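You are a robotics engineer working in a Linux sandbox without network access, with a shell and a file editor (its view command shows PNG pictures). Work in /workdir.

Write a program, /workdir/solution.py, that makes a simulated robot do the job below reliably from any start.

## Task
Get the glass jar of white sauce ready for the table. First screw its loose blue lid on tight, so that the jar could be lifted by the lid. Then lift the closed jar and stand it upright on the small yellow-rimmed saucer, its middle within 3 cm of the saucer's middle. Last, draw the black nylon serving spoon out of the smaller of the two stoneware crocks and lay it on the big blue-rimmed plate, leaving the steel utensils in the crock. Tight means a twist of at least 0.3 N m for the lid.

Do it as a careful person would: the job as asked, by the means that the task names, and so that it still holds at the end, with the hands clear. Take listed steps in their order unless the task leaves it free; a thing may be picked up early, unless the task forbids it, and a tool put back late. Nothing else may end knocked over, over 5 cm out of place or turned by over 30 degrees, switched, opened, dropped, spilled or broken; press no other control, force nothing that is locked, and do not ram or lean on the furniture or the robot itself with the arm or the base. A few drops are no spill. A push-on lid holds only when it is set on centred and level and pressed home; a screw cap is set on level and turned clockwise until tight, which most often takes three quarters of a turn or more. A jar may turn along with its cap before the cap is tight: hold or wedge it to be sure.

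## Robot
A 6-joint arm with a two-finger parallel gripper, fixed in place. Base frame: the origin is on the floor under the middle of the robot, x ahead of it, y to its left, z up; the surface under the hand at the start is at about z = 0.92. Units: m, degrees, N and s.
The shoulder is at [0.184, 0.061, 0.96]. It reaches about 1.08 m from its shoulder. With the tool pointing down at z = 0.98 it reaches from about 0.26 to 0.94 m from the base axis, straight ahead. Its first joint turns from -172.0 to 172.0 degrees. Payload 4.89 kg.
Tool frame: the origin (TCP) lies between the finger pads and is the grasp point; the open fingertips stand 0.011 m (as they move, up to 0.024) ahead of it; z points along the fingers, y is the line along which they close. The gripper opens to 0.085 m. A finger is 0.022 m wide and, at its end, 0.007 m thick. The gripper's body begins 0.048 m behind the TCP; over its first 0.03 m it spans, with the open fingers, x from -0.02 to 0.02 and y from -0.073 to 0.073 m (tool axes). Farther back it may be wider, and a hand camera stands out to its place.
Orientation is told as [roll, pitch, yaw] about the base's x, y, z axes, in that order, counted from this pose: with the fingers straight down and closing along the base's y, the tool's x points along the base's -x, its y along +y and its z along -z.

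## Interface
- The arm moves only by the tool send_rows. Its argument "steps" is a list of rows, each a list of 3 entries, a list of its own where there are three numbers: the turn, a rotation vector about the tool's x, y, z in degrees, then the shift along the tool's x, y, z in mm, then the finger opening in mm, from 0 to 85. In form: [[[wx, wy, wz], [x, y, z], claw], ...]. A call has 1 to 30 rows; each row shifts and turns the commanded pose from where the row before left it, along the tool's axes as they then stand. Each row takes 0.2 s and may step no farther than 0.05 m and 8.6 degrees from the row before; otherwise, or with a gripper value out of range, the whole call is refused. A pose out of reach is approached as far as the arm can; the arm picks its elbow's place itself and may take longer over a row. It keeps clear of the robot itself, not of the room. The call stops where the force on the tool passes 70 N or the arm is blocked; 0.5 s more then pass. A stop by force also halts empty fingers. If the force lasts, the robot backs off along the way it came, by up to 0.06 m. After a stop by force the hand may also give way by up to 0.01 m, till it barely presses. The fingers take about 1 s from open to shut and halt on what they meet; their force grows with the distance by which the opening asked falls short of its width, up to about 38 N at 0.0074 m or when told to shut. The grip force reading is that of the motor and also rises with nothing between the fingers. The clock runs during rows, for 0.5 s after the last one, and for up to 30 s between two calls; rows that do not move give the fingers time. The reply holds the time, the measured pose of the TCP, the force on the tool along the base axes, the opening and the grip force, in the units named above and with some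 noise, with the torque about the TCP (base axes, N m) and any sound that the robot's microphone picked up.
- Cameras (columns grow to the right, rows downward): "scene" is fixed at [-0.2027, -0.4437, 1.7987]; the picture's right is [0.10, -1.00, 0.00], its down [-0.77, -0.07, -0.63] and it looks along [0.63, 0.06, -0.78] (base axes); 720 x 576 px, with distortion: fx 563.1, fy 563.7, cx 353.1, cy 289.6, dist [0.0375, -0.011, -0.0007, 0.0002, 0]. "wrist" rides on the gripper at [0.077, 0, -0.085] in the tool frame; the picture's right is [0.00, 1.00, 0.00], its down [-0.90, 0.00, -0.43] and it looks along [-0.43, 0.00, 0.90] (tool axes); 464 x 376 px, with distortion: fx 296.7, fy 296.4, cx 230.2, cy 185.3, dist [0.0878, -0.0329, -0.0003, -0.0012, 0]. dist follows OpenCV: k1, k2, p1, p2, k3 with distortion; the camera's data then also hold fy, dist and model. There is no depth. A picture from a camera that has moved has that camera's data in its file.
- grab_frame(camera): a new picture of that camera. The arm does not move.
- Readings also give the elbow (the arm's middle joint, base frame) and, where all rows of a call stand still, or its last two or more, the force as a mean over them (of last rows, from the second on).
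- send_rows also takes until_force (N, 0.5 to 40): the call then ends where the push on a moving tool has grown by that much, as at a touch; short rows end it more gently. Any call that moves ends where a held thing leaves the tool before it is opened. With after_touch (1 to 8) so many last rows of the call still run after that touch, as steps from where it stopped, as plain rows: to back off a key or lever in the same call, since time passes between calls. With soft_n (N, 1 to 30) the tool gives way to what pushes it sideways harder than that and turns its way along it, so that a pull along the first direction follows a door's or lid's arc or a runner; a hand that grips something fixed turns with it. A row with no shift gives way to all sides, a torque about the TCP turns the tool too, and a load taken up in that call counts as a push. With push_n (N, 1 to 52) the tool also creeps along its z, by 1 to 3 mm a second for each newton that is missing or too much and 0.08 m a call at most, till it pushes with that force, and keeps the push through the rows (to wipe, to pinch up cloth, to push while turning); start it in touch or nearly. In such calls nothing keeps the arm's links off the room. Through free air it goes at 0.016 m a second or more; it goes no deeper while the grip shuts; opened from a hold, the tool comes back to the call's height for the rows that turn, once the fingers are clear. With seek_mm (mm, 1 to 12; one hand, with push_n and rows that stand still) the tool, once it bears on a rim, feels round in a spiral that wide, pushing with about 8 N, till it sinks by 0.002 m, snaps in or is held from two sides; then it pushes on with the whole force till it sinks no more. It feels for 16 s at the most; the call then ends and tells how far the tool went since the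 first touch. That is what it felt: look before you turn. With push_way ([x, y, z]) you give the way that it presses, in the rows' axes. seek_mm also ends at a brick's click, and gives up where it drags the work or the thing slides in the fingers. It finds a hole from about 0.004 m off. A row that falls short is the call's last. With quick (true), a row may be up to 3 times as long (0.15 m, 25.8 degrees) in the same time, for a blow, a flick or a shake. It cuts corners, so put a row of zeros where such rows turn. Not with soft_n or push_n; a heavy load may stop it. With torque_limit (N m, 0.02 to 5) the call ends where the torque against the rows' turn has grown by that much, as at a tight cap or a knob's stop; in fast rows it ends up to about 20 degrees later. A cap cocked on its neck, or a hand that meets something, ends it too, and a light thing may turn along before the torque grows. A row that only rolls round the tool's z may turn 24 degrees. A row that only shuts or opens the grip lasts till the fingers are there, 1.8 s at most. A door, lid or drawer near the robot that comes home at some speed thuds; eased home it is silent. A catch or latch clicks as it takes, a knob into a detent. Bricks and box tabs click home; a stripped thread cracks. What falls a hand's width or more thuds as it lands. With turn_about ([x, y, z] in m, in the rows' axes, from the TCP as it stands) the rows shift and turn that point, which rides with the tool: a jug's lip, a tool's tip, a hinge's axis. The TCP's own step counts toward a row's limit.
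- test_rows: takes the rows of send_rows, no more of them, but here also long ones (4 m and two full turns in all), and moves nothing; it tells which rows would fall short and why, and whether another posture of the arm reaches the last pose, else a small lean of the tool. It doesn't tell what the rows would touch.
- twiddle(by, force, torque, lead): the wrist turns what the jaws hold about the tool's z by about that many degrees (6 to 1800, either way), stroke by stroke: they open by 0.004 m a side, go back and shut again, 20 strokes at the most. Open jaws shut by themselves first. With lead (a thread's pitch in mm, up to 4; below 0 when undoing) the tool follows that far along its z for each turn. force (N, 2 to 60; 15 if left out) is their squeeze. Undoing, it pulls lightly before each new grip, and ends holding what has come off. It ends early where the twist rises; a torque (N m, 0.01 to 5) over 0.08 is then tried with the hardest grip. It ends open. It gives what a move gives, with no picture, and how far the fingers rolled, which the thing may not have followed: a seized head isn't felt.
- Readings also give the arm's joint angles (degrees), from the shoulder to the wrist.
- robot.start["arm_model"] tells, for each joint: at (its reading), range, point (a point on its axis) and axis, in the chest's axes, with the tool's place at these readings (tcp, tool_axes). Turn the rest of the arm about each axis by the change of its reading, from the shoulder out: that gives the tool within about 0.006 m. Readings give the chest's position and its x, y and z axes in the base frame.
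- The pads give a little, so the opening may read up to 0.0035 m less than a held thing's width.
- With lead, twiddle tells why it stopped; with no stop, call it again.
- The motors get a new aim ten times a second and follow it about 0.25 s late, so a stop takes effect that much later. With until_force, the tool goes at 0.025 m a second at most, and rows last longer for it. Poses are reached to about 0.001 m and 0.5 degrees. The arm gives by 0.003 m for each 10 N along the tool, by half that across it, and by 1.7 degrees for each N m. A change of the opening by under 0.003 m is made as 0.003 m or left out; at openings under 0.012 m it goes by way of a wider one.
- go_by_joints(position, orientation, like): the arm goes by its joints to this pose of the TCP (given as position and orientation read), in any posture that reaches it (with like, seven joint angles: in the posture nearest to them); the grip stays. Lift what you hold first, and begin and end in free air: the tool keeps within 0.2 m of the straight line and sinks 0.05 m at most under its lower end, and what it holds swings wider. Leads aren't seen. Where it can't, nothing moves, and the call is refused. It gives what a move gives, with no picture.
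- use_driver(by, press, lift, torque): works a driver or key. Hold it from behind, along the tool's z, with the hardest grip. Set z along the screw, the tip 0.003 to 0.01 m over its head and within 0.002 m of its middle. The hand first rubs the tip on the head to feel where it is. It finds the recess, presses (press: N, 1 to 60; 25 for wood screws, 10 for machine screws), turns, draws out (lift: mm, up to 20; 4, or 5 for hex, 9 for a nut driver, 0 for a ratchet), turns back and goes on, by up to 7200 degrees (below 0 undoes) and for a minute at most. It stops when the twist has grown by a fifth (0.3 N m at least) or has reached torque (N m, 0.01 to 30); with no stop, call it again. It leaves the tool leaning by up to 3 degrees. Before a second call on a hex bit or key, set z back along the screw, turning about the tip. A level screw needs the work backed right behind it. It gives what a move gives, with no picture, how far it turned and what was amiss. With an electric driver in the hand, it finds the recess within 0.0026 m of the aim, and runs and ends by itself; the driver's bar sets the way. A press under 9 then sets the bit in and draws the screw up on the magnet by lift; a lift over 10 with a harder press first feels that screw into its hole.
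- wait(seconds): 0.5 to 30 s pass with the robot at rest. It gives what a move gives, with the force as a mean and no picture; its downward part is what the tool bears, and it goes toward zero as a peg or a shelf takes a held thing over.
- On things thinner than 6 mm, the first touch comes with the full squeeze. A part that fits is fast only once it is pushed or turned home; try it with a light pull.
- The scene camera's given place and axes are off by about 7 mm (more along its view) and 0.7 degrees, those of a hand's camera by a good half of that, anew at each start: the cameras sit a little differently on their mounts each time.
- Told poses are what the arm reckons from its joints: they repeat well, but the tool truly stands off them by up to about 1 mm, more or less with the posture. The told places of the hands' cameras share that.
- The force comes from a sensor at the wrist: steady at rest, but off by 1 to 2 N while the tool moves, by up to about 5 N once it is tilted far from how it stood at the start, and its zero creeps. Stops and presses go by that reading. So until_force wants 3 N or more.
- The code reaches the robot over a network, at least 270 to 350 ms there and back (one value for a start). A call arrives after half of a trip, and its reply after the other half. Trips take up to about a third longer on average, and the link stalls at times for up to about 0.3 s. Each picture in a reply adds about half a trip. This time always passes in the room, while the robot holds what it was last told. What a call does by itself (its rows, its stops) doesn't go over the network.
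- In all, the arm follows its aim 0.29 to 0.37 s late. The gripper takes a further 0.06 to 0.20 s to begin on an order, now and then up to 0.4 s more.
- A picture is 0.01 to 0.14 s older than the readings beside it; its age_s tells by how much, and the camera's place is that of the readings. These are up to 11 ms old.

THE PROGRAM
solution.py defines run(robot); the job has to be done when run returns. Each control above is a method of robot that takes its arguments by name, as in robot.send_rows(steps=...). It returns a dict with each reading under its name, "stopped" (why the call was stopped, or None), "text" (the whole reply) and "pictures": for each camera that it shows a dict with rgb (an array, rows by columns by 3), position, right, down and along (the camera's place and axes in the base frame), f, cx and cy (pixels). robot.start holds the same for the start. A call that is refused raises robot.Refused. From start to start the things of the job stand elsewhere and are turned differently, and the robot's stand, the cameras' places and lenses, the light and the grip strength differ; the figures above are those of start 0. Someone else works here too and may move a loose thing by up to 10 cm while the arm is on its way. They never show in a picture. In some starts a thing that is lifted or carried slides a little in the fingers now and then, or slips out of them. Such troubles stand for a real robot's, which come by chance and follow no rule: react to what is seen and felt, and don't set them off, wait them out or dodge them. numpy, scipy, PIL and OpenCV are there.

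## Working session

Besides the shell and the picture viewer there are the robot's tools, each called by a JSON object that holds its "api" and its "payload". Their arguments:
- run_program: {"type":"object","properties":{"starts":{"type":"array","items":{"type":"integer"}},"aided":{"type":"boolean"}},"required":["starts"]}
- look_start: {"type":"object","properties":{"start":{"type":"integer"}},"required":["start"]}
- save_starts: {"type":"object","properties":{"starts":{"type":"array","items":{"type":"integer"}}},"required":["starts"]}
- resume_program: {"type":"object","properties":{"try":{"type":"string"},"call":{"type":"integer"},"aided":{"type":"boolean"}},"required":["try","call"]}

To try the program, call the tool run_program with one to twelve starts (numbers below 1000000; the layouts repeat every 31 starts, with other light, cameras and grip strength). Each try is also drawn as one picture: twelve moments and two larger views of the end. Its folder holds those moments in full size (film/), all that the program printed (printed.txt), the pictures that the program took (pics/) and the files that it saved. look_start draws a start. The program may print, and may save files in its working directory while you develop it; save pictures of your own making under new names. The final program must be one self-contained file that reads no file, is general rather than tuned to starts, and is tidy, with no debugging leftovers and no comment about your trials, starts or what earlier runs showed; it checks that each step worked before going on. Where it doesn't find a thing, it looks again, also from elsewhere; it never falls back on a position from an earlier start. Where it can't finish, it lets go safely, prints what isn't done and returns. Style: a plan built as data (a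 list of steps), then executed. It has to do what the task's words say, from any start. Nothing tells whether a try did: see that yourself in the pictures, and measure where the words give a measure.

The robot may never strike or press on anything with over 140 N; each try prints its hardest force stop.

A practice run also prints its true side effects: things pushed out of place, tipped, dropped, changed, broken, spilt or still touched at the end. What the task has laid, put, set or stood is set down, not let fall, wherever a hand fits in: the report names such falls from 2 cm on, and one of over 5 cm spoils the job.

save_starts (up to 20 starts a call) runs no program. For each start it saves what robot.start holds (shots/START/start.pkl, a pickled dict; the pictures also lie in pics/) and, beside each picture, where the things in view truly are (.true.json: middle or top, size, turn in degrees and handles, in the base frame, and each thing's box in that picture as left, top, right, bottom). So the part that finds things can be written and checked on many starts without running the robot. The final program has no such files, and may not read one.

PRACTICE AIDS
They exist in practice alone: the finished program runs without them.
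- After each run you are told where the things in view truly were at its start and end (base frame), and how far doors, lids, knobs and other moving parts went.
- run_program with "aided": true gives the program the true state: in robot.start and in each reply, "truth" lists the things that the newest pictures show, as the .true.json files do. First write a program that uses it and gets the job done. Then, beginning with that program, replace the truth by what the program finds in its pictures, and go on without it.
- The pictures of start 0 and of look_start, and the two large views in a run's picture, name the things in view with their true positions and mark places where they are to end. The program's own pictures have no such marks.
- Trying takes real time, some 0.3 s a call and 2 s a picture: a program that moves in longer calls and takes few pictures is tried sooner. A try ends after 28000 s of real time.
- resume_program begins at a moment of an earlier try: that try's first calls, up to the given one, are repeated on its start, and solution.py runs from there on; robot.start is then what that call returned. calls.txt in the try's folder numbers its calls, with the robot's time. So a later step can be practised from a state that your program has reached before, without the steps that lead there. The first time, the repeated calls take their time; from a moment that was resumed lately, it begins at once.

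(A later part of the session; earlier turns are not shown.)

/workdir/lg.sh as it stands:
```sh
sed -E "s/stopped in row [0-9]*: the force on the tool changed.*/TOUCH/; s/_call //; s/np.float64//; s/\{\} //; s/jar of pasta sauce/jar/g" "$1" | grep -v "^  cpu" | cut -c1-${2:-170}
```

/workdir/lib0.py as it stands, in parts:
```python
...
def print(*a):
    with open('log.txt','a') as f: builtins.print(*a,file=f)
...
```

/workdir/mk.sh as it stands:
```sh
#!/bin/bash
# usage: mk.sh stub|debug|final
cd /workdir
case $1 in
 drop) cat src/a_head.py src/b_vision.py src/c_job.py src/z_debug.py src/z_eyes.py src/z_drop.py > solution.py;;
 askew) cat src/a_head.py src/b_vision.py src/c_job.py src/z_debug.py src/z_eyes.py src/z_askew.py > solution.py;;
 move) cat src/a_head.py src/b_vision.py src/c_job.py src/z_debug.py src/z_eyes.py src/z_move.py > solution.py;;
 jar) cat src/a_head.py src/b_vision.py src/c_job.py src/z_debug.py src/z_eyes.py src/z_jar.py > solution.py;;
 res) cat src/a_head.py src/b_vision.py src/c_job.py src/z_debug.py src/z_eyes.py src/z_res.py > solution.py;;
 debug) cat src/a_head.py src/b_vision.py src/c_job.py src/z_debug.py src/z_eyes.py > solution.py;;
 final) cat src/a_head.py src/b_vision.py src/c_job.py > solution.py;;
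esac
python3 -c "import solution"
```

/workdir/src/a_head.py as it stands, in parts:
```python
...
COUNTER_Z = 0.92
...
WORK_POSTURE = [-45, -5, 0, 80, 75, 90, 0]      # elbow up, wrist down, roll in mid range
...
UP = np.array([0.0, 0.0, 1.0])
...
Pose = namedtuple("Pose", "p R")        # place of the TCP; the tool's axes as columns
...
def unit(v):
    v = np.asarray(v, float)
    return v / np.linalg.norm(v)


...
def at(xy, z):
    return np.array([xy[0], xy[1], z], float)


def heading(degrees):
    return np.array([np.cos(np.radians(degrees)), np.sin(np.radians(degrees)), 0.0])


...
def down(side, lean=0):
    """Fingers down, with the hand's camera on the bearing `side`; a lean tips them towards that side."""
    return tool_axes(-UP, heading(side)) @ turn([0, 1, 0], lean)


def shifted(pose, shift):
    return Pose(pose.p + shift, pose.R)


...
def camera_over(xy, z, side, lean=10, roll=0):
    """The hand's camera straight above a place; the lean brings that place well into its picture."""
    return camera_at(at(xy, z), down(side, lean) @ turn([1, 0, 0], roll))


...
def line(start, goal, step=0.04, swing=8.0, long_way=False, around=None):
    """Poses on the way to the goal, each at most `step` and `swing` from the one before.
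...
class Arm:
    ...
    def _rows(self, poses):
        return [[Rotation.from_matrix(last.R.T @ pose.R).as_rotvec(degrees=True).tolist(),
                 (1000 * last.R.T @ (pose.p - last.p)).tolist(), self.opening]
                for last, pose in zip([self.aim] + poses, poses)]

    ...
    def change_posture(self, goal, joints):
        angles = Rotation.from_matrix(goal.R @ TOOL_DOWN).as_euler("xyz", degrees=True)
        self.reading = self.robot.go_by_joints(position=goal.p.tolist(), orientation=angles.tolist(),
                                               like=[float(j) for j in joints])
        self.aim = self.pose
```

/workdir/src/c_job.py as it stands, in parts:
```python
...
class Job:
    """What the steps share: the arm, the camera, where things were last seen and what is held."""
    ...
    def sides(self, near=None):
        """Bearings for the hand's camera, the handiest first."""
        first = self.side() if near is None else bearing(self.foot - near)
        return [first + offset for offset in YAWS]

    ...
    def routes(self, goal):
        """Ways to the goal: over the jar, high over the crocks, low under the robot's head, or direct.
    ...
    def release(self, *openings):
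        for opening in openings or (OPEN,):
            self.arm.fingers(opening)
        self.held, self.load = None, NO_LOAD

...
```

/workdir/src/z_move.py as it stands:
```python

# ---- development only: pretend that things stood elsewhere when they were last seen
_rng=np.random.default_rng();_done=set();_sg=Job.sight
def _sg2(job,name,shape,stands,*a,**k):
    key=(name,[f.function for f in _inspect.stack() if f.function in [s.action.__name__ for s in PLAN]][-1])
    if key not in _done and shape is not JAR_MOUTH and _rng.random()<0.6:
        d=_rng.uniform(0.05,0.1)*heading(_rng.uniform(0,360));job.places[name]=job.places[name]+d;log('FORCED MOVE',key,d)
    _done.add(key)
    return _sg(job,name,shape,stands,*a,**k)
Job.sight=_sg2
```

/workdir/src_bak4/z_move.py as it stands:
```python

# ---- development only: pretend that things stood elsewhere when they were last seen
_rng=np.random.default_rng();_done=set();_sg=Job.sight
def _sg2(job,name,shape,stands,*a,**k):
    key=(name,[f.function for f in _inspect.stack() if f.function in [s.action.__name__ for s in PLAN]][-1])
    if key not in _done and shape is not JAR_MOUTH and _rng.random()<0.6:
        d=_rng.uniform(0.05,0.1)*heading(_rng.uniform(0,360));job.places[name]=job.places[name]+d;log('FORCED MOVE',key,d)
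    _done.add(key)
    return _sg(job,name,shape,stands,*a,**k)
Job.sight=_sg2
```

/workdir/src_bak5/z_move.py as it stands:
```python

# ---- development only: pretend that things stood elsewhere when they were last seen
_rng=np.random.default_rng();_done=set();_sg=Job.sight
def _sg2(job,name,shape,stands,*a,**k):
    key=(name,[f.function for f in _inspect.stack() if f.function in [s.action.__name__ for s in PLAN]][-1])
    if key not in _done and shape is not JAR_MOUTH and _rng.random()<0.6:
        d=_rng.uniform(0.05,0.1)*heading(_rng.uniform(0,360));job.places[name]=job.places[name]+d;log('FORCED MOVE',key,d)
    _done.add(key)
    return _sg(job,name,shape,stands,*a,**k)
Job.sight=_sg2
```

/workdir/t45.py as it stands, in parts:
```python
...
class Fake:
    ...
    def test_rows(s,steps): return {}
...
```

{"api": "run_program", "payload": {"starts": [421,422,423,424,425,426,427,428,429,430,431,432]}}

```text
start 421: the program ran to its end; ended at 282 s after 169 calls; force stops 0; side effects: none; picture: runs/049_start421/film.png
truly, at the start (base frame, m): jar of pasta sauce middle [0.364, -0.544, 0.999], turned -75.0 degrees; saucer middle [0.244, -0.672, 0.929], turned -57.0 degrees; serving spoon middle [0.685, -0.626, 1.077], turned -130.0 degrees; dinner plate middle [0.467, -0.218, 0.932], turned 146.0 degrees; lid middle [0.271, -0.455, 0.927], turned 135.0 degrees
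truly, at the end (base frame, m): jar of pasta sauce middle [0.245, -0.672, 1.006], turned -133.0 degrees; saucer middle [0.244, -0.672, 0.929], turned -57.0 degrees; serving spoon middle [0.435, -0.204, 0.948], turned -25.0 degrees; dinner plate middle [0.467, -0.218, 0.932], turned 146.0 degrees; slotted turner middle [0.671, -0.575, 1.073], turned 116.0 degrees; slotted turner middle [0.812, -0.507, 1.092], turned -152.0 degrees; spatula middle [0.855, -0.449, 1.07], turned 29.0 degrees; serving spoon middle [0.716, -0.581, 1.064], turned 2.0 degrees; big stoneware crock middle [0.84, -0.479, 1.023], turned 135.0 degrees; small stoneware crock middle [0.694, -0.595, 1.016], turned 135.0 degrees
truly, parts that move: blind cord pull turns from -1 (shut) to 40 (open) degrees: 0 at the start, 0 to 0 on the way, 0 at the end; tap spout turns from -45 (shut) to 45 (open) degrees: 0 at the start, 0 to 0 on the way, 0 at the end
Done: the closed jar stands on the saucer and the black spoon lies on the plate.

start 422: the program ran to its end; ended at 304 s after 207 calls; force stops 0; side effects: none; picture: runs/049_start422/film.png
truly, at the start (base frame, m): jar of pasta sauce middle [0.308, -0.404, 0.999], turned 102.0 degrees; saucer middle [0.24, -0.63, 0.929], turned 53.0 degrees; serving spoon middle [0.614, -0.626, 1.077], turned -130.0 degrees; dinner plate middle [0.438, -0.18, 0.932], turned -38.0 degrees; lid middle [0.265, -0.301, 0.927], turned 135.0 degrees
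truly, at the end (base frame, m): jar of pasta sauce middle [0.239, -0.632, 1.006], turned 71.0 degrees; saucer middle [0.24, -0.63, 0.929], turned 53.0 degrees; serving spoon middle [0.398, -0.164, 0.947], turned -21.0 degrees; dinner plate middle [0.438, -0.18, 0.932], turned -38.0 degrees; spatula middle [0.785, -0.449, 1.07], turned 29.0 degrees; slotted turner middle [0.601, -0.576, 1.073], turned 116.0 degrees; slotted turner middle [0.741, -0.508, 1.092], turned -152.0 degrees; big stoneware crock middle [0.769, -0.479, 1.023], turned 135.0 degrees; serving spoon middle [0.646, -0.581, 1.064], turned 1.0 degrees
truly, parts that move: hot tap turns from 0 (shut) to 80 (open) degrees: 0 at the start, 0 to 0 on the way, 0 at the end; blind cord pull turns from -1 (shut) to 40 (open) degrees: 0 at the start, 0 to 0 on the way, 0 at the end
Done: the closed jar stands on the saucer and the black spoon lies on the plate.

start 423: the program ran to its end; ended at 305 s after 196 calls; force stops 0; side effects: none; picture: runs/049_start423/film.png
truly, at the start (base frame, m): jar of pasta sauce middle [0.21, -0.48, 0.999], turned -37.0 degrees; saucer middle [0.327, -0.773, 0.929], turned -67.0 degrees; serving spoon middle [0.649, -0.732, 1.077], turned -130.0 degrees; dinner plate middle [0.474, -0.293, 0.932], turned 134.0 degrees
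truly, at the end (base frame, m): jar of pasta sauce middle [0.326, -0.775, 1.006], turned -64.0 degrees; saucer middle [0.327, -0.773, 0.929], turned -67.0 degrees; serving spoon middle [0.448, -0.275, 0.948], turned -32.0 degrees; dinner plate middle [0.474, -0.293, 0.932], turned 134.0 degrees; spatula middle [0.82, -0.555, 1.069], turned 29.0 degrees; slotted turner middle [0.635, -0.681, 1.073], turned 116.0 degrees; slotted turner middle [0.778, -0.616, 1.092], turned -150.0 degrees; big stoneware crock middle [0.805, -0.586, 1.023], turned 135.0 degrees; serving spoon middle [0.682, -0.689, 1.064], turned 0.0 degrees; small stoneware crock middle [0.659, -0.701, 1.016], turned 135.0 degrees
truly, parts that move: sink-side top drawer slides from 0 (shut) to 420 (open) mm: 0 at the start, 0 to 0 on the way, 0 at the end; blind cord pull turns from -1 (shut) to 40 (open) degrees: 0 at the start, 0 to 0 on the way, 0 at the end
Done: the closed jar stands on the saucer and the black spoon lies on the plate.

start 424: the program ran to its end; ended at 321 s after 209 calls; force stops 0; side effects: none; picture: runs/049_start424/film.png
truly, at the start (base frame, m): jar of pasta sauce middle [0.393, -0.39, 0.999], turned -175.0 degrees; saucer middle [0.11, -0.593, 0.929], turned 174.0 degrees; serving spoon middle [0.649, -0.59, 1.077], turned -130.0 degrees; dinner plate middle [0.585, -0.216, 0.932], turned 40.0 degrees; lid middle [0.238, -0.327, 0.927], turned 135.0 degrees
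truly, at the end (base frame, m): jar of pasta sauce middle [0.108, -0.596, 1.006], turned 133.0 degrees; saucer middle [0.11, -0.593, 0.929], turned 174.0 degrees; serving spoon middle [0.56, -0.197, 0.948], turned -28.0 degrees; dinner plate middle [0.586, -0.216, 0.932], turned 40.0 degrees; spatula middle [0.82, -0.413, 1.069], turned 29.0 degrees; slotted turner middle [0.777, -0.473, 1.092], turned -151.0 degrees; slotted turner middle [0.636, -0.54, 1.073], turned 116.0 degrees; big stoneware crock middle [0.805, -0.444, 1.023], turned 135.0 degrees; serving spoon middle [0.681, -0.547, 1.064], turned 1.0 degrees; small stoneware crock middle [0.659, -0.56, 1.016], turned 135.0 degrees; poppy mug middle [0.789, -0.485, 1.473], turned -133.0 degrees; coral pattern mug middle [0.899, -0.376, 1.473], turned -134.0 degrees
truly, parts that move: hot tap turns from 0 (shut) to 80 (open) degrees: 0 at the start, 0 to 0 on the way, 0 at the end; tap spout turns from -45 (shut) to 45 (open) degrees: 0 at the start, 0 to 0 on the way, 0 at the end; blind cord pull turns from -1 (shut) to 40 (open) degrees: 0 at the start, 0 to 0 on the way, 0 at the end
Done: the closed jar stands on the saucer and the black spoon lies on the plate.

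start 425: the program ran to its end; ended at 338 s after 245 calls; force stops 0; side effects: none; picture: runs/049_start425/film.png
truly, at the start (base frame, m): jar of pasta sauce middle [0.362, -0.458, 0.999], turned -22.0 degrees; saucer middle [0.206, -0.713, 0.929], turned 38.0 degrees; serving spoon middle [0.579, -0.661, 1.077], turned -130.0 degrees; dinner plate middle [0.449, -0.22, 0.932], turned 62.0 degrees; slotted turner middle [0.564, -0.611, 1.073], turned 117.0 degrees; slotted turner middle [0.708, -0.547, 1.092], turned -149.0 degrees; serving spoon middle [0.612, -0.62, 1.064], turned -1.0 degrees; spatula middle [0.749, -0.484, 1.07], turned 29.0 degrees; small stoneware crock middle [0.588, -0.631, 1.016], turned 135.0 degrees; big stoneware crock middle [0.734, -0.515, 1.023], turned 135.0 degrees
truly, at the end (base frame, m): jar of pasta sauce middle [0.207, -0.714, 1.006], turned -67.0 degrees; saucer middle [0.206, -0.713, 0.929], turned 38.0 degrees; serving spoon middle [0.425, -0.204, 0.948], turned -27.0 degrees; dinner plate middle [0.449, -0.22, 0.932], turned 62.0 degrees; spatula middle [0.749, -0.484, 1.069], turned 29.0 degrees; slotted turner middle [0.708, -0.547, 1.092], turned -150.0 degrees; slotted turner middle [0.564, -0.611, 1.073], turned 116.0 degrees; big stoneware crock middle [0.734, -0.515, 1.023], turned 135.0 degrees; serving spoon middle [0.612, -0.62, 1.064], turned -1.0 degrees; small stoneware crock middle [0.588, -0.631, 1.016], turned 135.0 degrees
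truly, parts that move: sink-side top drawer slides from 0 (shut) to 420 (open) mm: 0 at the start, 0 to 0 on the way, 0 at the end
stand the jar on the saucer: the held thing slipped out of the fingers
Done: the closed jar stands on the saucer and the black spoon lies on the plate.

start 426: the program ran to its end; ended at 293 s after 174 calls; force stops 0; side effects: none; picture: runs/049_start426/film.png
truly, at the start (base frame, m): jar of pasta sauce middle [0.392, -0.557, 0.999], turned 15.0 degrees; saucer middle [0.166, -0.749, 0.929], turned 49.0 degrees; serving spoon middle [0.649, -0.661, 1.077], turned -130.0 degrees; dinner plate middle [0.549, -0.286, 0.932], turned 155.0 degrees
truly, at the end (base frame, m): jar of pasta sauce middle [0.167, -0.75, 1.006], turned -21.0 degrees; saucer middle [0.166, -0.749, 0.929], turned 49.0 degrees; serving spoon middle [0.531, -0.262, 0.948], turned -35.0 degrees; dinner plate middle [0.549, -0.286, 0.932], turned 155.0 degrees; spatula middle [0.82, -0.484, 1.069], turned 29.0 degrees; slotted turner middle [0.778, -0.547, 1.092], turned -150.0 degrees; slotted turner middle [0.635, -0.611, 1.073], turned 116.0 degrees; serving spoon middle [0.682, -0.62, 1.064], turned -1.0 degrees; big stoneware crock middle [0.805, -0.515, 1.023], turned 135.0 degrees; small stoneware crock middle [0.659, -0.631, 1.016], turned 135.0 degrees
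truly, parts that move: sink-side top drawer slides from 0 (shut) to 420 (open) mm: 0 at the start, 0 to 0 on the way, 0 at the end; blind cord pull turns from -1 (shut) to 40 (open) degrees: 0 at the start, 0 to 0 on the way, 0 at the end
Done: the closed jar stands on the saucer and the black spoon lies on the plate.

start 427: the program ran to its end; ended at 300 s after 196 calls; force stops 0; side effects: none; picture: runs/049_start427/film.png
truly, at the start (base frame, m): jar of pasta sauce middle [0.477, -0.432, 0.999], turned 163.0 degrees; saucer middle [0.249, -0.547, 0.929], turned -43.0 degrees; serving spoon middle [0.685, -0.626, 1.077], turned -130.0 degrees; dinner plate middle [0.585, -0.196, 0.932], turned -98.0 degrees; lid middle [0.279, -0.358, 0.927], turned 135.0 degrees
truly, at the end (base frame, m): jar of pasta sauce middle [0.247, -0.55, 1.006], turned 96.0 degrees; saucer middle [0.249, -0.547, 0.929], turned -43.0 degrees; serving spoon middle [0.558, -0.183, 0.948], turned -26.0 degrees; dinner plate middle [0.585, -0.196, 0.932], turned -98.0 degrees; spatula middle [0.855, -0.449, 1.069], turned 29.0 degrees; slotted turner middle [0.813, -0.51, 1.092], turned -151.0 degrees; slotted turner middle [0.671, -0.575, 1.073], turned 116.0 degrees; big stoneware crock middle [0.84, -0.479, 1.023], turned 135.0 degrees; serving spoon middle [0.717, -0.582, 1.064], turned 1.0 degrees; small stoneware crock middle [0.694, -0.595, 1.016], turned 135.0 degrees
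Done: the closed jar stands on the saucer and the black spoon lies on the plate.

start 428: the program ran to its end; ended at 302 s after 183 calls; force stops 0; side effects: none; picture: runs/049_start428/film.png
truly, at the start (base frame, m): jar of pasta sauce middle [0.214, -0.515, 0.999], turned -144.0 degrees; saucer middle [0.309, -0.759, 0.929], turned 50.0 degrees; serving spoon middle [0.649, -0.661, 1.077], turned -130.0 degrees; dinner plate middle [0.464, -0.3, 0.932], turned -10.0 degrees
truly, at the end (base frame, m): jar of pasta sauce middle [0.309, -0.759, 1.006], turned -159.0 degrees; saucer middle [0.309, -0.759, 0.929], turned 50.0 degrees; serving spoon middle [0.441, -0.275, 0.948], turned -40.0 degrees; dinner plate middle [0.464, -0.3, 0.932], turned -10.0 degrees; slotted turner middle [0.635, -0.611, 1.073], turned 116.0 degrees; serving spoon middle [0.681, -0.618, 1.064], turned 1.0 degrees; slotted turner middle [0.777, -0.544, 1.092], turned -151.0 degrees; small stoneware crock middle [0.659, -0.631, 1.016], turned 135.0 degrees; spatula middle [0.82, -0.484, 1.069], turned 29.0 degrees; big stoneware crock middle [0.805, -0.515, 1.023], turned 135.0 degrees
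truly, parts that move: sink-side top drawer slides from 0 (shut) to 420 (open) mm: 0 at the start, 0 to 0 on the way, 0 at the end; blind cord pull turns from -1 (shut) to 40 (open) degrees: 0 at the start, 0 to 0 on the way, 0 at the end
Done: the closed jar stands on the saucer and the black spoon lies on the plate.

start 429: the program ran to its end; ended at 493 s after 642 calls; force stops 0; side effects: none; picture: runs/049_start429/film.png
truly, at the start (base frame, m): jar of pasta sauce middle [0.279, -0.419, 0.999], turned -116.0 degrees; saucer middle [0.269, -0.803, 0.929], turned -146.0 degrees; serving spoon middle [0.579, -0.661, 1.077], turned -130.0 degrees; dinner plate middle [0.427, -0.198, 0.932], turned -54.0 degrees; lid middle [0.195, -0.371, 0.927], turned 135.0 degrees
truly, at the end (base frame, m): jar of pasta sauce middle [0.268, -0.806, 1.006], turned -156.0 degrees; saucer middle [0.269, -0.803, 0.929], turned -146.0 degrees; serving spoon middle [0.394, -0.183, 0.948], turned -23.0 degrees; dinner plate middle [0.427, -0.198, 0.932], turned -54.0 degrees; spatula middle [0.749, -0.484, 1.069], turned 29.0 degrees; slotted turner middle [0.708, -0.546, 1.092], turned -150.0 degrees; slotted turner middle [0.564, -0.611, 1.073], turned 116.0 degrees; big stoneware crock middle [0.734, -0.515, 1.023], turned 135.0 degrees; serving spoon middle [0.612, -0.62, 1.064], turned -1.0 degrees
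truly, parts that move: blind cord pull turns from -1 (shut) to 40 (open) degrees: 0 at the start, 0 to 0 on the way, 0 at the end; sink-side top drawer slides from 0 (shut) to 420 (open) mm: 0 at the start, 0 to 0 on the way, 0 at the end
set the lid on the jar: the jar has been moved
Done: the closed jar stands on the saucer and the black spoon lies on the plate.

start 430: the program ran to its end; ended at 298 s after 183 calls; force stops 0; side effects: none; picture: runs/049_start430/film.png
truly, at the start (base frame, m): jar of pasta sauce middle [0.502, -0.426, 0.999], turned -13.0 degrees; saucer middle [0.197, -0.588, 0.929], turned 175.0 degrees; serving spoon middle [0.685, -0.626, 1.077], turned -130.0 degrees; dinner plate middle [0.651, -0.155, 0.932], turned 135.0 degrees; lid middle [0.333, -0.303, 0.927], turned 135.0 degrees
truly, at the end (base frame, m): jar of pasta sauce middle [0.198, -0.588, 1.006], turned -62.0 degrees; saucer middle [0.197, -0.588, 0.929], turned 175.0 degrees; serving spoon middle [0.625, -0.14, 0.948], turned -17.0 degrees; dinner plate middle [0.651, -0.155, 0.932], turned 135.0 degrees; spatula middle [0.855, -0.449, 1.069], turned 29.0 degrees; slotted turner middle [0.813, -0.509, 1.092], turned -151.0 degrees; big stoneware crock middle [0.84, -0.479, 1.023], turned 135.0 degrees; slotted turner middle [0.671, -0.575, 1.073], turned 116.0 degrees; serving spoon middle [0.717, -0.582, 1.064], turned 1.0 degrees; small stoneware crock middle [0.694, -0.595, 1.016], turned 135.0 degrees
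truly, parts that move: sink-side top drawer slides from 0 (shut) to 420 (open) mm: 0 at the start, 0 to 0 on the way, 0 at the end; hot tap turns from 0 (shut) to 80 (open) degrees: 0 at the start, 0 to 0 on the way, 0 at the end
Done: the closed jar stands on the saucer and the black spoon lies on the plate.

start 431: the program ran to its end; ended at 437 s after 242 calls; force stops 0; side effects: none; picture: runs/049_start431/film.png
truly, at the start (base frame, m): jar of pasta sauce middle [0.566, -0.429, 0.999], turned -145.0 degrees; saucer middle [0.306, -0.661, 0.929], turned -93.0 degrees; serving spoon middle [0.579, -0.661, 1.077], turned -130.0 degrees; dinner plate middle [0.426, -0.239, 0.932], turned 120.0 degrees; lid middle [0.206, -0.359, 0.927], turned 135.0 degrees
truly, at the end (base frame, m): jar of pasta sauce middle [0.306, -0.659, 1.006], turned -167.0 degrees; saucer middle [0.306, -0.661, 0.929], turned -93.0 degrees; serving spoon middle [0.387, -0.219, 0.947], turned -26.0 degrees; dinner plate middle [0.426, -0.239, 0.932], turned 120.0 degrees; spatula middle [0.749, -0.484, 1.069], turned 29.0 degrees; slotted turner middle [0.568, -0.612, 1.073], turned 113.0 degrees; slotted turner middle [0.708, -0.547, 1.092], turned -149.0 degrees; big stoneware crock middle [0.734, -0.515, 1.023], turned 135.0 degrees; serving spoon middle [0.615, -0.624, 1.064], turned -4.0 degrees; small stoneware crock middle [0.591, -0.633, 1.016], turned 132.0 degrees; lid middle [0.306, -0.659, 1.082], turned 126.0 degrees
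truly, parts that move: sink-side top drawer slides from 0 (shut) to 420 (open) mm: 0 at the start, 0 to 0 on the way, 0 at the end
Done: the closed jar stands on the saucer and the black spoon lies on the plate.

start 432: the program ran to its end; ended at 306 s after 177 calls; force stops 0; side effects: none; picture: runs/049_start432/film.png
truly, at the start (base frame, m): jar of pasta sauce middle [0.293, -0.453, 0.999], turned -74.0 degrees; saucer middle [0.437, -0.734, 0.929], turned 65.0 degrees; serving spoon middle [0.685, -0.696, 1.077], turned -130.0 degrees; dinner plate middle [0.559, -0.353, 0.932], turned -120.0 degrees; lid middle [0.205, -0.502, 0.927], turned 135.0 degrees
truly, at the end (base frame, m): jar of pasta sauce middle [0.437, -0.734, 1.006], turned -89.0 degrees; saucer middle [0.437, -0.734, 0.929], turned 65.0 degrees; serving spoon middle [0.53, -0.338, 0.948], turned -21.0 degrees; dinner plate middle [0.559, -0.353, 0.932], turned -120.0 degrees; slotted turner middle [0.671, -0.646, 1.073], turned 116.0 degrees; slotted turner middle [0.811, -0.577, 1.092], turned -153.0 degrees; spatula middle [0.855, -0.519, 1.07], turned 29.0 degrees; serving spoon middle [0.716, -0.65, 1.064], turned 3.0 degrees; big stoneware crock middle [0.84, -0.55, 1.023], turned 135.0 degrees; small stoneware crock middle [0.694, -0.666, 1.016], turned 135.0 degrees; lid middle [0.437, -0.734, 1.082], turned -150.0 degrees; poppy mug middle [0.824, -0.591, 1.473], turned -133.0 degrees; poppy mug middle [0.719, -0.697, 1.473], turned -135.0 degrees; coral pattern mug middle [0.935, -0.482, 1.473], turned -134.0 degrees
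truly, parts that move: sink-side top drawer slides from 0 (shut) to 420 (open) mm: 0 at the start, 0 to 0 on the way, 0 at the end
Done: the closed jar stands on the saucer and the black spoon lies on the plate.
```

```bash
cd /workdir && head -5 runs/049_start431/calls.txt | cut -c1-200; echo; awk '{print $1,$2,$3,$4,$5,$6,$7,$8}' runs/049_start431/calls.txt | grep -v test_rows | tail -62 | cut -c1-120 | paste - - | column -t -s$'\t'; echo; grep -c test_rows runs/049_start429/calls.txt;  cut -c1-60 runs/049_start429/calls.txt | awk '/test_rows/{n++;next}{if(n>8)print n" tests before",$0;n=0}'
```

```text
1 1.0 s send_rows
2 1.4 s test_rows
3 4.2 s send_rows
4 4.5 s grab_frame
5 5.2 s test_rows


503
461 tests before 463 175.5 s send_rowsbash: column: command not found
```

View /workdir/runs/049_start431/film.png

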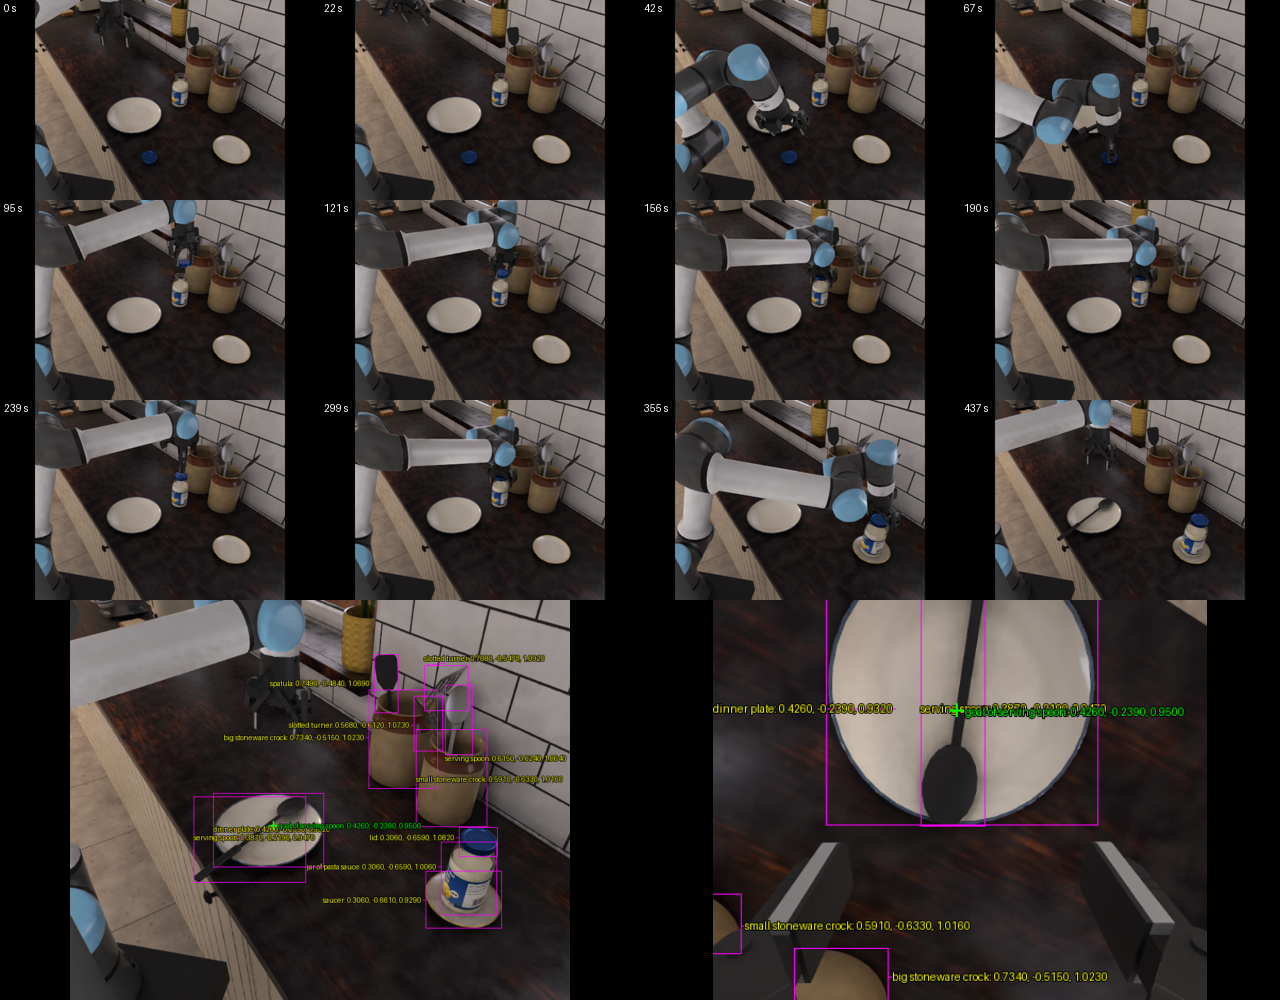

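```bash
cd /workdir && ./mk.sh debug; sed -n '1,3p;460,475p' runs/049_start429/calls.txt
```

```text
1 1.1 s send_rows
2 1.4 s test_rows
3 1.9 s test_rows
460 172.1 s test_rows
461 172.4 s test_rows
462 172.7 s test_rows
463 175.5 s send_rows
464 176.0 s grab_frame
465 176.5 s test_rows
466 181.1 s send_rows
467 181.4 s grab_frame
468 181.9 s test_rows
469 184.7 s send_rows
470 185.0 s grab_frame
471 185.5 s test_rows
472 188.3 s send_rows
473 188.7 s grab_frame
474 189.2 s test_rows
475 192.0 s send_rows
```

{"api": "run_program", "payload": {"starts": [431,429], "aided": true}}

```text
start 431: the program ran to its end; ended at 439 s after 237 calls; force stops 0; side effects: none; picture: runs/050_start431/film.png
truly, at the start (base frame, m): jar of pasta sauce middle [0.566, -0.429, 0.999], turned -145.0 degrees; saucer middle [0.306, -0.661, 0.929], turned -93.0 degrees; serving spoon middle [0.579, -0.661, 1.077], turned -130.0 degrees; dinner plate middle [0.426, -0.239, 0.932], turned 120.0 degrees; lid middle [0.206, -0.359, 0.927], turned 135.0 degrees
truly, at the end (base frame, m): jar of pasta sauce middle [0.307, -0.661, 1.006], turned -168.0 degrees; saucer middle [0.306, -0.661, 0.929], turned -93.0 degrees; serving spoon middle [0.398, -0.223, 0.948], turned -30.0 degrees; dinner plate middle [0.426, -0.239, 0.932], turned 120.0 degrees; spatula middle [0.749, -0.484, 1.069], turned 29.0 degrees; slotted turner middle [0.564, -0.611, 1.073], turned 117.0 degrees; slotted turner middle [0.708, -0.547, 1.092], turned -149.0 degrees; big stoneware crock middle [0.734, -0.515, 1.023], turned 135.0 degrees; serving spoon middle [0.612, -0.62, 1.064], turned -1.0 degrees; small stoneware crock middle [0.588, -0.631, 1.016], turned 135.0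 degrees; lid middle [0.307, -0.661, 1.082], turned 122.0 degrees
truly, parts that move: sink-side top drawer slides from 0 (shut) to 420 (open) mm: 0 at the start, 0 to 0 on the way, 0 at the end
Done: the closed jar stands on the saucer and the black spoon lies on the plate.

start 429: the program ran to its end; ended at 490 s after 633 calls; force stops 0; side effects: none; picture: runs/050_start429/film.png
truly, at the start (base frame, m): jar of pasta sauce middle [0.279, -0.419, 0.999], turned -116.0 degrees; saucer middle [0.269, -0.803, 0.929], turned -146.0 degrees; serving spoon middle [0.579, -0.661, 1.077], turned -130.0 degrees; dinner plate middle [0.427, -0.198, 0.932], turned -54.0 degrees; lid middle [0.195, -0.371, 0.927], turned 135.0 degrees
truly, at the end (base frame, m): jar of pasta sauce middle [0.269, -0.805, 1.006], turned -157.0 degrees; saucer middle [0.269, -0.803, 0.929], turned -146.0 degrees; serving spoon middle [0.399, -0.181, 0.948], turned -25.0 degrees; dinner plate middle [0.427, -0.198, 0.932], turned -54.0 degrees; spatula middle [0.749, -0.484, 1.069], turned 29.0 degrees; slotted turner middle [0.707, -0.546, 1.092], turned -150.0 degrees; slotted turner middle [0.564, -0.611, 1.074], turned 115.0 degrees; big stoneware crock middle [0.734, -0.515, 1.023], turned 135.0 degrees; serving spoon middle [0.612, -0.62, 1.064], turned -1.0 degrees
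truly, parts that move: blind cord pull turns from -1 (shut) to 40 (open) degrees: 0 at the start, 0 to 0 on the way, 0 at the end; sink-side top drawer slides from 0 (shut) to 420 (open) mm: 0 at the start, 0 to 0 on the way, 0 at the end
Done: the closed jar stands on the saucer and the black spoon lies on the plate.
```

```bash
cd /workdir && ./lg.sh runs/050_start429/log.txt | uniq -c | head -16; echo; ./lg.sh runs/050_start429/log.txt | sed -n '/STEP set the lid/,/STEP screw/p'; echo; ./lg.sh runs/050_start431/log.txt | sed -n '/STEP take hold/,/STEP lay/p'; ls runs/049_start431/pics | tr '\n' ' '; echo; ls runs/049_start429/pics | grep png | tr '\n' ' '
```

```text
      1 STEP find the things
      1     1 t 1.1 p [-0.0155, -0.4741, 1.2365] F [-0.1, 0.0, 0.2] Tz 0.0 w 0.0853 0.1 j7 -115.3
    215     test_rows says no
      1       crocks [0. 0.] {}
    180     test_rows says no
      1       crocks [0. 0.] {}
     65     test_rows says no
      1     9 t 176.5 p [0.1469, -0.6571, 1.3148] F [0.7, 0.5, 0.6] Tz -0.01 w 0.0853 0.1 j7 -92.8
      1     approach option 6 of 9 cpu 0.8
      1   look ['survey', 'look_around', 'g']
      1     18 t 182.2 p [0.4699, -0.2971, 1.3155] F [0.0, -0.1, 0.9] Tz 0.0 w 0.0853 0.0 j7 -16.3
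      1     approach option 0 of 9 cpu 0.0
      1      moved copper hook [0.473, -0.798, 1.567] [0.717, -0.554, 1.567] 135.0 0
      1   look ['survey', 'look_around', 'g']
      1     9 t 185.8 p [0.5622, -0.0694, 1.3162] F [0.2, -0.4, 0.4] Tz 0.01 w 0.0853 0.0 j7 -16.1
      1     approach option 0 of 9 cpu 0.0

STEP set the lid on the jar
    10 t 271.7 p [0.32, -0.4531, 1.1528] F [-0.3, 0.2, 0.4] Tz -0.01 w 0.06 22.9 j7 -22.7
    approach option 0 of 36 cpu 0.0
     moved lid [0.196, -0.37, 0.927] [0.319, -0.452, 1.14] 132.0 11
  look ['sight', 'set_lid_on_jar', 'g']
      locate JAR 0.78 [ 0.2798 -0.4166] err [0.8 2.4]
    3 t 274.3 p [0.3192, -0.4644, 1.153] F [0.0, 0.0, 1.0] Tz 0.0 w 0.06 23.2 j7 -23.1
    approach option 0 of 36 cpu 0.0
     moved lid [0.319, -0.452, 1.14] [0.318, -0.463, 1.141] 132.0 11
  look ['sight', 'set_lid_on_jar', 'g']
      locate JAR_MOUTH 0.79 [ 0.2788 -0.4186] err [-0.2  0.4]
      hold 0.85 [-0.4 -0.2  5.9] err [-0.  -0.2  0.7]
    4 t 276.8 p [0.279, -0.4192, 1.1256] F [0.4, 0.1, 0.8] Tz 0.01 w 0.06 22.9 j7 -28.8
     moved lid [0.318, -0.463, 1.141] [0.279, -0.42, 1.113] 132.0 1
  look ['confirm', 'set_lid_on_jar', 'g']
      locate JAR 0.83 [ 0.2774 -0.4181] err [-1.6  0.9]
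    3 t 279.3 p [0.2825, -0.4161, 1.1148] F [0.2, 0.0, 0.8] Tz 0.01 w 0.06 23.2 j7 -28.3
    {'until_force': 4} 16 t 282.4 p [0.2825, -0.4166, 1.0974] F [-0.2, 0.2, 1.0] Tz 0.0 w 0.06 22.8 j7 -28.3 TOUCH
     moved lid [0.279, -0.42, 1.113] [0.283, -0.417, 1.085] 132.0 0
  look ['set_lid_on_jar', 'g', 'run']
      hold 0.85 [ 0.  -0.7  5.1] err [ 0.7 -0.8 -0.3]
    2 t 284.4 p [0.2793, -0.4174, 1.1013] F [0.3, -0.1, 0.8] Tz 0.0 w 0.06 22.9 j7 -28.7
    {'until_force': 4} 10 t 286.2 p [0.2794, -0.418, 1.0972] F [0.0, -0.1, 0.8] Tz 0.01 w 0.06 23.2 j7 -28.7 TOUCH
    2 t 287.6 p [0.2796, -0.4179, 1.1016] F [0.0, 0.1, 0.2] Tz -0.01 w 0.06 23.3 j7 -28.7
    {'until_force': 4} 10 t 289.5 p [0.2794, -0.4171, 1.0974] F [0.4, 0.0, 1.2] Tz 0.0 w 0.06 23.2 j7 -28.7 TOUCH
    2 t 290.9 p [0.2795, -0.4191, 1.101] F [-0.1, 0.1, 0.2] Tz 0.01 w 0.06 22.7 j7 -28.7
    {'until_force': 4} 10 t 293.2 p [0.2792, -0.4188, 1.09] F [0.9, -0.2, 0.7] Tz 0.02 w 0.06 23.4 j7 -28.8 TOUCH
     moved lid [0.283, -0.417, 1.085] [0.28, -0.419, 1.077] 132.0 0
  look ['set_lid_on_jar', 'g', 'run']
      hold 0.85 [ 0.4 -0.6  5.1] err [ 1.2 -1.1 -0.9]
    1 t 295.3 p [0.2792, -0.4188, 1.09] F [0.3, 0.2, 0.8] Tz 0.01 w 0.0853 0.1 j7 -28.7
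    3 t 296.9 p [0.2794, -0.4197, 1.1297] F [0.3, -0.3, 0.2] Tz -0.01 w 0.0853 0.2 j7 -28.8
STEP screw the lid tight

STEP take hold of the black spoon
    16 t 369.4 p [0.4488, -0.4773, 1.2665] F [-2.1, -1.5, -0.6] Tz 0.36 w 0.0851 0.0 j7 -16.2
    approach option 0 of 2 cpu 0.0
  look ['look_into_crock', 'grip_spoon', 'g']
    8 t 373.0 p [0.3991, -0.5521, 1.2671] F [-0.5, -0.4, -0.8] Tz 0.15 w 0.0851 0.1 j7 -53.9
    approach option 0 of 2 cpu 0.0
  look ['look_into_crock', 'grip_spoon', 'g']
    7 t 376.3 p [0.3864, -0.6398, 1.2675] F [-0.5, -0.1, -1.4] Tz 0.1 w 0.0851 0.1 j7 -95.7
    approach option 0 of 2 cpu 0.0
  look ['look_into_crock', 'grip_spoon', 'g']
      spoon 0.88 [ 0.544 -0.704  1.186] [-0.27 -0.36  0.89] [-0.78  0.62  0.02]
      spoon 0.42 [ 0.529 -0.684  1.2  ] [-0.31 -0.28  0.91] [-0.14  0.96  0.24]
      spoon 0.32 [ 0.616 -0.576  1.201] [0.17 0.36 0.92] [ 0.98  0.01 -0.18]
    1 t 379.4 p [0.3863, -0.64, 1.2674] F [-0.7, 0.1, -1.3] Tz 0.07 w 0.04 0.0 j7 -95.7
    9 t 382.7 p [0.4166, -0.6295, 1.2322] F [-1.9, -1.2, -0.9] Tz 0.33 w 0.04 0.1 j7 -18.3
    approach option 0 of 2 cpu 0.1
    {'until_force': 5} 17 t 387.1 p [0.4794, -0.6538, 1.1894] F [-1.9, -0.7, -0.3] Tz 0.27 w 0.04 0.1 j7 -11.1
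  look ['grip_spoon', 'g', 'run']
      spoon 0.86 [ 0.544 -0.704  1.186] [-0.29 -0.36  0.89] [-0.77  0.63  0.01]
    {'until_force': 5} 19 t 392.6 p [0.5521, -0.681, 1.1418] F [-1.8, -0.7, -1.0] Tz 0.25 w 0.04 0.1 j7 -2.9
    1 t 394.6 p [0.5518, -0.6811, 1.1421] F [-1.8, -1.9, 0.2] Tz 0.25 w 0.004 28.4 j7 -2.9
STEP draw the spoon out of the crock
    24 t 400.4 p [0.4095, -0.6941, 1.3396] F [-1.8, -1.8, -2.4] Tz 0.42 w 0.004 28.5 j7 10.6
    8 t 403.1 p [0.3156, -0.5772, 1.3389] F [-1.5, -2.6, -1.8] Tz 0.49 w 0.004 28.8 j7 1.3
STEP have the spoon in the hand
STEP lay the spoon on the plate
000_scene.json 000_scene.png 000_wrist.json 000_wrist.png 004_wrist.json 004_wrist.png 008_wrist.json 008_wrist.png 022_wrist.json 022_wrist.png 026_wrist.json 026_wrist.png 030_wrist.json 030_wrist.png 034_wrist.json 034_wrist.png 037_wrist.json 037_wrist.png 043_wrist.json 043_wrist.png 047_wrist.json 047_wrist.png 051_wrist.json 051_wrist.png 063_wrist.json 063_wrist.png 076_wrist.json 076_wrist.png 083_wrist.json 083_wrist.png 090_wrist.json 090_wrist.png 092_wrist.json 092_wrist.png 096_wrist.json 096_wrist.png 099_wrist.json 099_wrist.png 106_wrist.json 106_wrist.png 114_wrist.json 114_wrist.png 131_wrist.json 131_wrist.png 137_wrist.json 137_wrist.png 154_wrist.json 154_wrist.png 160_wrist.json 160_wrist.png 176_wrist.json 176_wrist.png 182_wrist.json 182_wrist.png 198_wrist.json 198_wrist.png 204_wrist.json 204_wrist.png 216_wrist.json 216_wrist.png 220_wrist.json 220_wrist.png 223_wrist.json 223_wrist.png 233_wrist.json 233_wrist.png 242_wrist.json 242_wrist.png 245_wrist.json 245_wrist.png 248_wrist.json 248_wrist.png 252_wrist.json 252_wrist.png 257_wrist.json 257_wrist.png 266_wrist.json 266_wrist.png 269_wrist.json 269_wrist.png 281_wrist.json 281_wrist.png 
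000_scene.png 000_wrist.png 493_wrist.png 497_wrist.png 500_wrist.png 504_wrist.png 507_wrist.png 511_wrist.png 514_wrist.png 524_wrist.png 530_wrist.png 534_wrist.png 547_wrist.png 555_wrist.png 558_wrist.png 561_wrist.png 566_wrist.png 569_wrist.png 572_wrist.png 574_wrist.png 578_wrist.png 581_wrist.png 586_wrist.png 590_wrist.png 612_wrist.png 615_wrist.png 631_wrist.png 634_wrist.png 637_wrist.png 646_wrist.png 655_wrist.png 658_wrist.png 661_wrist.png 664_wrist.png 669_wrist.png 678_wrist.png 690_wrist.png 
```

```bash
cd /workdir && for d in runs/0[2-5]*; do [ -f $d/calls.txt ] && awk -v d=$d '/test_rows/{n++;next}{if(n>6)print d, n" tests before",$0;n=0}' $d/calls.txt; done | head -50; python3 - <<'EOF'
import json
print(open('/workdir/runs/050_start429/pics/000_wrist.json').read()[:600])
EOF
```

```text
runs/021_start0 9 tests before 17 14.3 s send_rows
runs/021_start1 9 tests before 17 14.1 s send_rows
runs/021_start5 9 tests before 14 9.5 s send_rows
runs/021_start5 17 tests before 33 18.2 s send_rows
runs/022_start31 17 tests before 33 21.9 s send_rows
runs/022_start32 17 tests before 25 19.9 s send_rows
runs/022_start33 9 tests before 14 11.1 s send_rows
runs/022_start33 17 tests before 33 20.9 s send_rows
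runs/022_start34 9 tests before 17 14.2 s send_rows
runs/022_start35 9 tests before 14 10.2 s send_rows
runs/022_start35 25 tests before 41 22.1 s send_rows
runs/022_start35 13 tests before 56 29.6 s send_rows
runs/022_start36 9 tests before 14 12.7 s send_rows
runs/022_start36 17 tests before 33 22.9 s send_rows
runs/022_start36 13 tests before 48 31.4 s send_rows
runs/022_start38 9 tests before 17 12.4 s send_rows
runs/022_start39 9 tests before 14 12.0 s send_rows
runs/022_start39 17 tests before 33 22.3 s send_rows
runs/022_start39 9 tests before 134 210.8 s send_rows
runs/022_start40 17 tests before 25 20.2 s send_rows
runs/022_start40 17 tests before 217 353.1 s send_rows
runs/022_start40 17 tests before 270 420.7 s send_rows
runs/022_start41 9 tests before 17 16.4 s send_rows
runs/022_start42 17 tests before 25 18.5 s send_rows
runs/023_start32 17 tests before 25 19.9 s send_rows
runs/023_start32 17 tests before 94 112.1 s send_rows
runs/024_start32 17 tests before 25 19.9 s send_rows
runs/024_start32 17 tests before 94 112.1 s send_rows
runs/025_start43 9 tests before 14 11.2 s send_rows
runs/025_start43 17 tests before 33 21.2 s send_rows
runs/025_start43 13 tests before 48 28.9 s send_rows
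runs/025_start44 9 tests before 17 16.5 s send_rows
runs/025_start45 9 tests before 15 18.5 s send_rows
runs/025_start45 17 tests before 34 29.2 s send_rows
runs/025_start45 7 tests before 43 37.1 s send_rows
runs/025_start46 17 tests before 25 19.7 s send_rows
runs/025_start47 9 tests before 17 13.7 s send_rows
runs/025_start48 9 tests before 17 16.8 s send_rows
runs/026_start43 9 tests before 14 11.2 s send_rows
runs/026_start43 17 tests before 33 21.2 s send_rows
runs/026_start43 13 tests before 48 28.9 s send_rows
runs/026_start45 9 tests before 15 18.5 s send_rows
runs/026_start45 17 tests before 34 29.3 s send_rows
runs/026_start45 7 tests before 43 37.3 s send_rows
runs/026_start49 9 tests before 17 15.9 s send_rows
runs/026_start49 13 tests before 51 50.0 s send_rows
runs/026_start50 9 tests before 14 10.2 s send_rows
runs/026_start50 25 tests before 41 22.6 s send_rows
runs/026_start62 9 tests before 17 14.4 s send_rows
runs/026_start63 9 tests before 17 12.4 s send_rows
{"position": [-0.0937, -0.4734, 1.319], "right": [-0.0008, 1.0, -0.0005], "down": [0.9025, 0.001, 0.4306], "along": [0.4306, -0.0002, -0.9025], "f": 296.7, "cx": 230.2, "cy": 185.3, "fy": 296.4, "dist": [0.0878, -0.0329, -0.0003, -0.0012, 0], "model": "radial", "age_s": 0.045}
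```

View /workdir/runs/050_start429/film/00_0s.png

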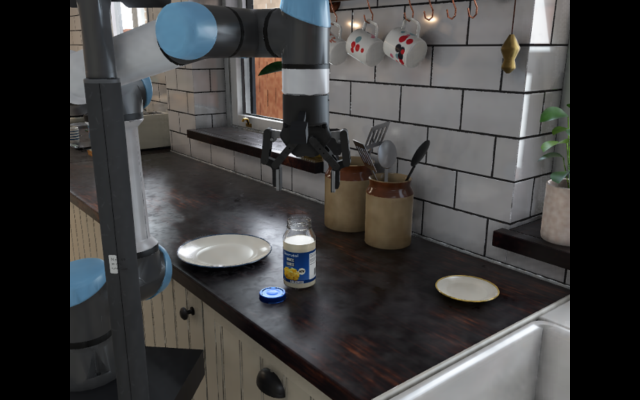

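```bash
cd /workdir && for d in runs/04[3-9]* ; do [ -f $d/calls.txt ] && awk -v d=$d '/test_rows/{n++;next}{if(n>30)print d, n" tests before",$0;n=0}' $d/calls.txt; done | head -30; cat src/a_head.py src/b_vision.py src/c_job.py > solution.py; cat >> solution.py <<'EOF'

def run(robot):
    job=Job(robot);arm=job.arm;job.release()
    print(arm.reading['text']);print(robot.start['pictures']['scene']['position'],job.work_bearing)
    def t(name,poses):
        r=robot.test_rows(steps=arm._rows(poses));print(name,'->',r['text'][:420].replace('\n',' | '))
    a=arm.aim
    t('still',[a])
    for n,v in (('up',UP),('down',-UP),('out',unit(at(a.p-job.foot,0))),('in',-unit(at(a.p-job.foot,0))),('ccw',np.cross(UP,unit(at(a.p-job.foot,0))))):
        t(n,[shifted(a,v*d) for d in (0.01,0.03,0.06,0.1)])
    spot = job.foot + 0.62 * heading(job.work_bearing + 28)
    side=job.sides(spot)[0]
    g=camera_over(spot + 0.33 * heading(side), COUNTER_Z + 0.47, side, -7)
    r=next(job.routes(g));print(len(r),g.p);t('route',r[:30])
EOF
```

```text
runs/043_start177 41 tests before 89 63.1 s send_rows
runs/045_start332 41 tests before 79 58.5 s send_rows
runs/045_start338 31 tests before 49 26.4 s send_rows
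runs/047_start338 31 tests before 49 26.4 s send_rows
runs/048_start28 31 tests before 49 24.4 s send_rows
runs/048_start28 96 tests before 202 99.2 s send_rows
runs/048_start338 31 tests before 49 26.3 s send_rows
runs/048_start400 91 tests before 187 98.2 s send_rows
runs/049_start425 41 tests before 89 55.4 s send_rows
runs/049_start429 461 tests before 463 175.5 s send_rows
```

{"api": "run_program", "payload": {"starts": [429], "aided": true}}

```text
start 429: the program ran to its end; ended at 4 s after 8 calls; force stops 0; side effects: none; picture: runs/051_start429/film.png
truly, at the start (base frame, m): jar of pasta sauce middle [0.279, -0.419, 0.999], turned -116.0 degrees; saucer middle [0.269, -0.803, 0.929], turned -146.0 degrees; serving spoon middle [0.579, -0.661, 1.077], turned -130.0 degrees; dinner plate middle [0.427, -0.198, 0.932], turned -54.0 degrees; lid middle [0.195, -0.371, 0.927], turned 135.0 degrees
truly, at the end (base frame, m): jar of pasta sauce middle [0.279, -0.419, 0.999], turned -116.0 degrees; saucer middle [0.269, -0.803, 0.929], turned -146.0 degrees; serving spoon middle [0.579, -0.661, 1.077], turned -130.0 degrees; dinner plate middle [0.427, -0.198, 0.932], turned -54.0 degrees; lid middle [0.195, -0.371, 0.927], turned 135.0 degrees
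time: 1.1
position: [-0.0155, -0.4741, 1.2365]
orientation: [-0.1, 0.0, 0.0]
force: [0.0, 0.0, -0.1]
mean force: [-0.03, 0.0, 0.0]
ft_torque: [0.0, 0.0, 0.0]
gripper_width: 0.0853
grasp_force: 0.1
joint angles: [-115.3, -2.7, 0.0, 78.9, 76.2, 90.0, -115.3]
elbow: [0.0751, 0.0149, 1.385]
joints allow a turn about the tool's z of: [290.0, -60.0]
chest position: [0.0, 0.0001, 0.9599]
chest axes: [[1.0, 0.0, 0.0], [0.0, 1.0, 0.0], [0.0, 0.0, 1.0]]
[-0.8857 -0.5876  1.4533] -21.960330866445524
still -> every row is in reach
up -> would fall short: row 1, 2, 3, 4 (row 1: the arm would meet the robot's body; short by 0.008 m and 0.0 degrees; no clear posture reaches the last pose from here)
down -> would fall short: row 3, 4 (row 3: the arm would meet the robot's body; short by 0.027 m and 0.0 degrees; no clear posture reaches the last pose from here; it does with the tool turned by [0.0, 15.0, 0.0] degrees about the base axes)
out -> every row is in reach
in -> would fall short: row 2, 3, 4 (row 2: the arm would meet the robot's body; short by 0.02 m and 0.0 degrees; no clear posture reaches the last pose from here; it does with the tool turned by [0.0, 30.0, 0.0] degrees about the base axes)
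ccw -> would fall short: row 2, 3, 4 (row 2: the arm would meet the robot's body; short by 0.015 m and 0.0 degrees; no clear posture reaches the last pose from here; it does with the tool turned by [-15.0, 0.0, 0.0] degrees about the base axes)
28 [0.43469352 0.03974418 1.31501752]
route -> would fall short: row 2, 3, 4, 5, 6, 7, 8, 9, 10, 11, 12, 13, 14, 15, 16, 17, 18, 19, 20, 21, 22, 23, 24, 25, 26, 27 (row 2: the arm would meet the robot's body; short by 0.026 m and 0.0 degrees; another posture of the arm reaches the last pose)
```

```bash
cd /workdir && cat src/a_head.py src/b_vision.py src/c_job.py > solution.py; cat >> solution.py <<'EOF'

def run(robot):
    job=Job(robot);arm=job.arm;job.release()
    print(arm.joints,arm.aim.p,job.work_bearing)
    def t(name,poses):
        some = [poses[k] for k in np.linspace(0, len(poses) - 1, min(len(poses), 30)).round().astype(int)]
        r=robot.test_rows(steps=arm._rows(some));print(name,'->',r['text'][:60].replace('\n',' | '))
    a=arm.aim
    spot = job.foot + 0.62 * heading(job.work_bearing + 28)
    side=job.sides(spot)[0]
    g=camera_over(spot + 0.33 * heading(side), COUNTER_Z + 0.47, side, -7)
    out=unit(at(a.p-job.foot,0))
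    way = job.work_bearing
    home=Pose(at(job.foot + 0.46 * heading(way), COUNTER_Z + 0.35), down(way + 180))
    t('home',line(a,home,around=job.foot))
    for o,u in ((0.04,0),(0.04,0.04),(0.08,0),(0.08,0.08),(0.12,0.08)):
        b=shifted(a,o*out+u*UP)
        t((o,u),line(a,b,step=0.02))
        t('  then home',line(a,b,step=0.02)+line(b,home,around=job.foot))
        t('  then stand',line(a,b,step=0.02)+line(b,g,around=job.foot))
    try:
        arm.change_posture(home,[way - 17] + WORK_POSTURE[1:]);print(arm.joints,arm.reading['stopped'])
    except robot.Refused as e: print('refused',e)
EOF
```

```text
(no output)
```

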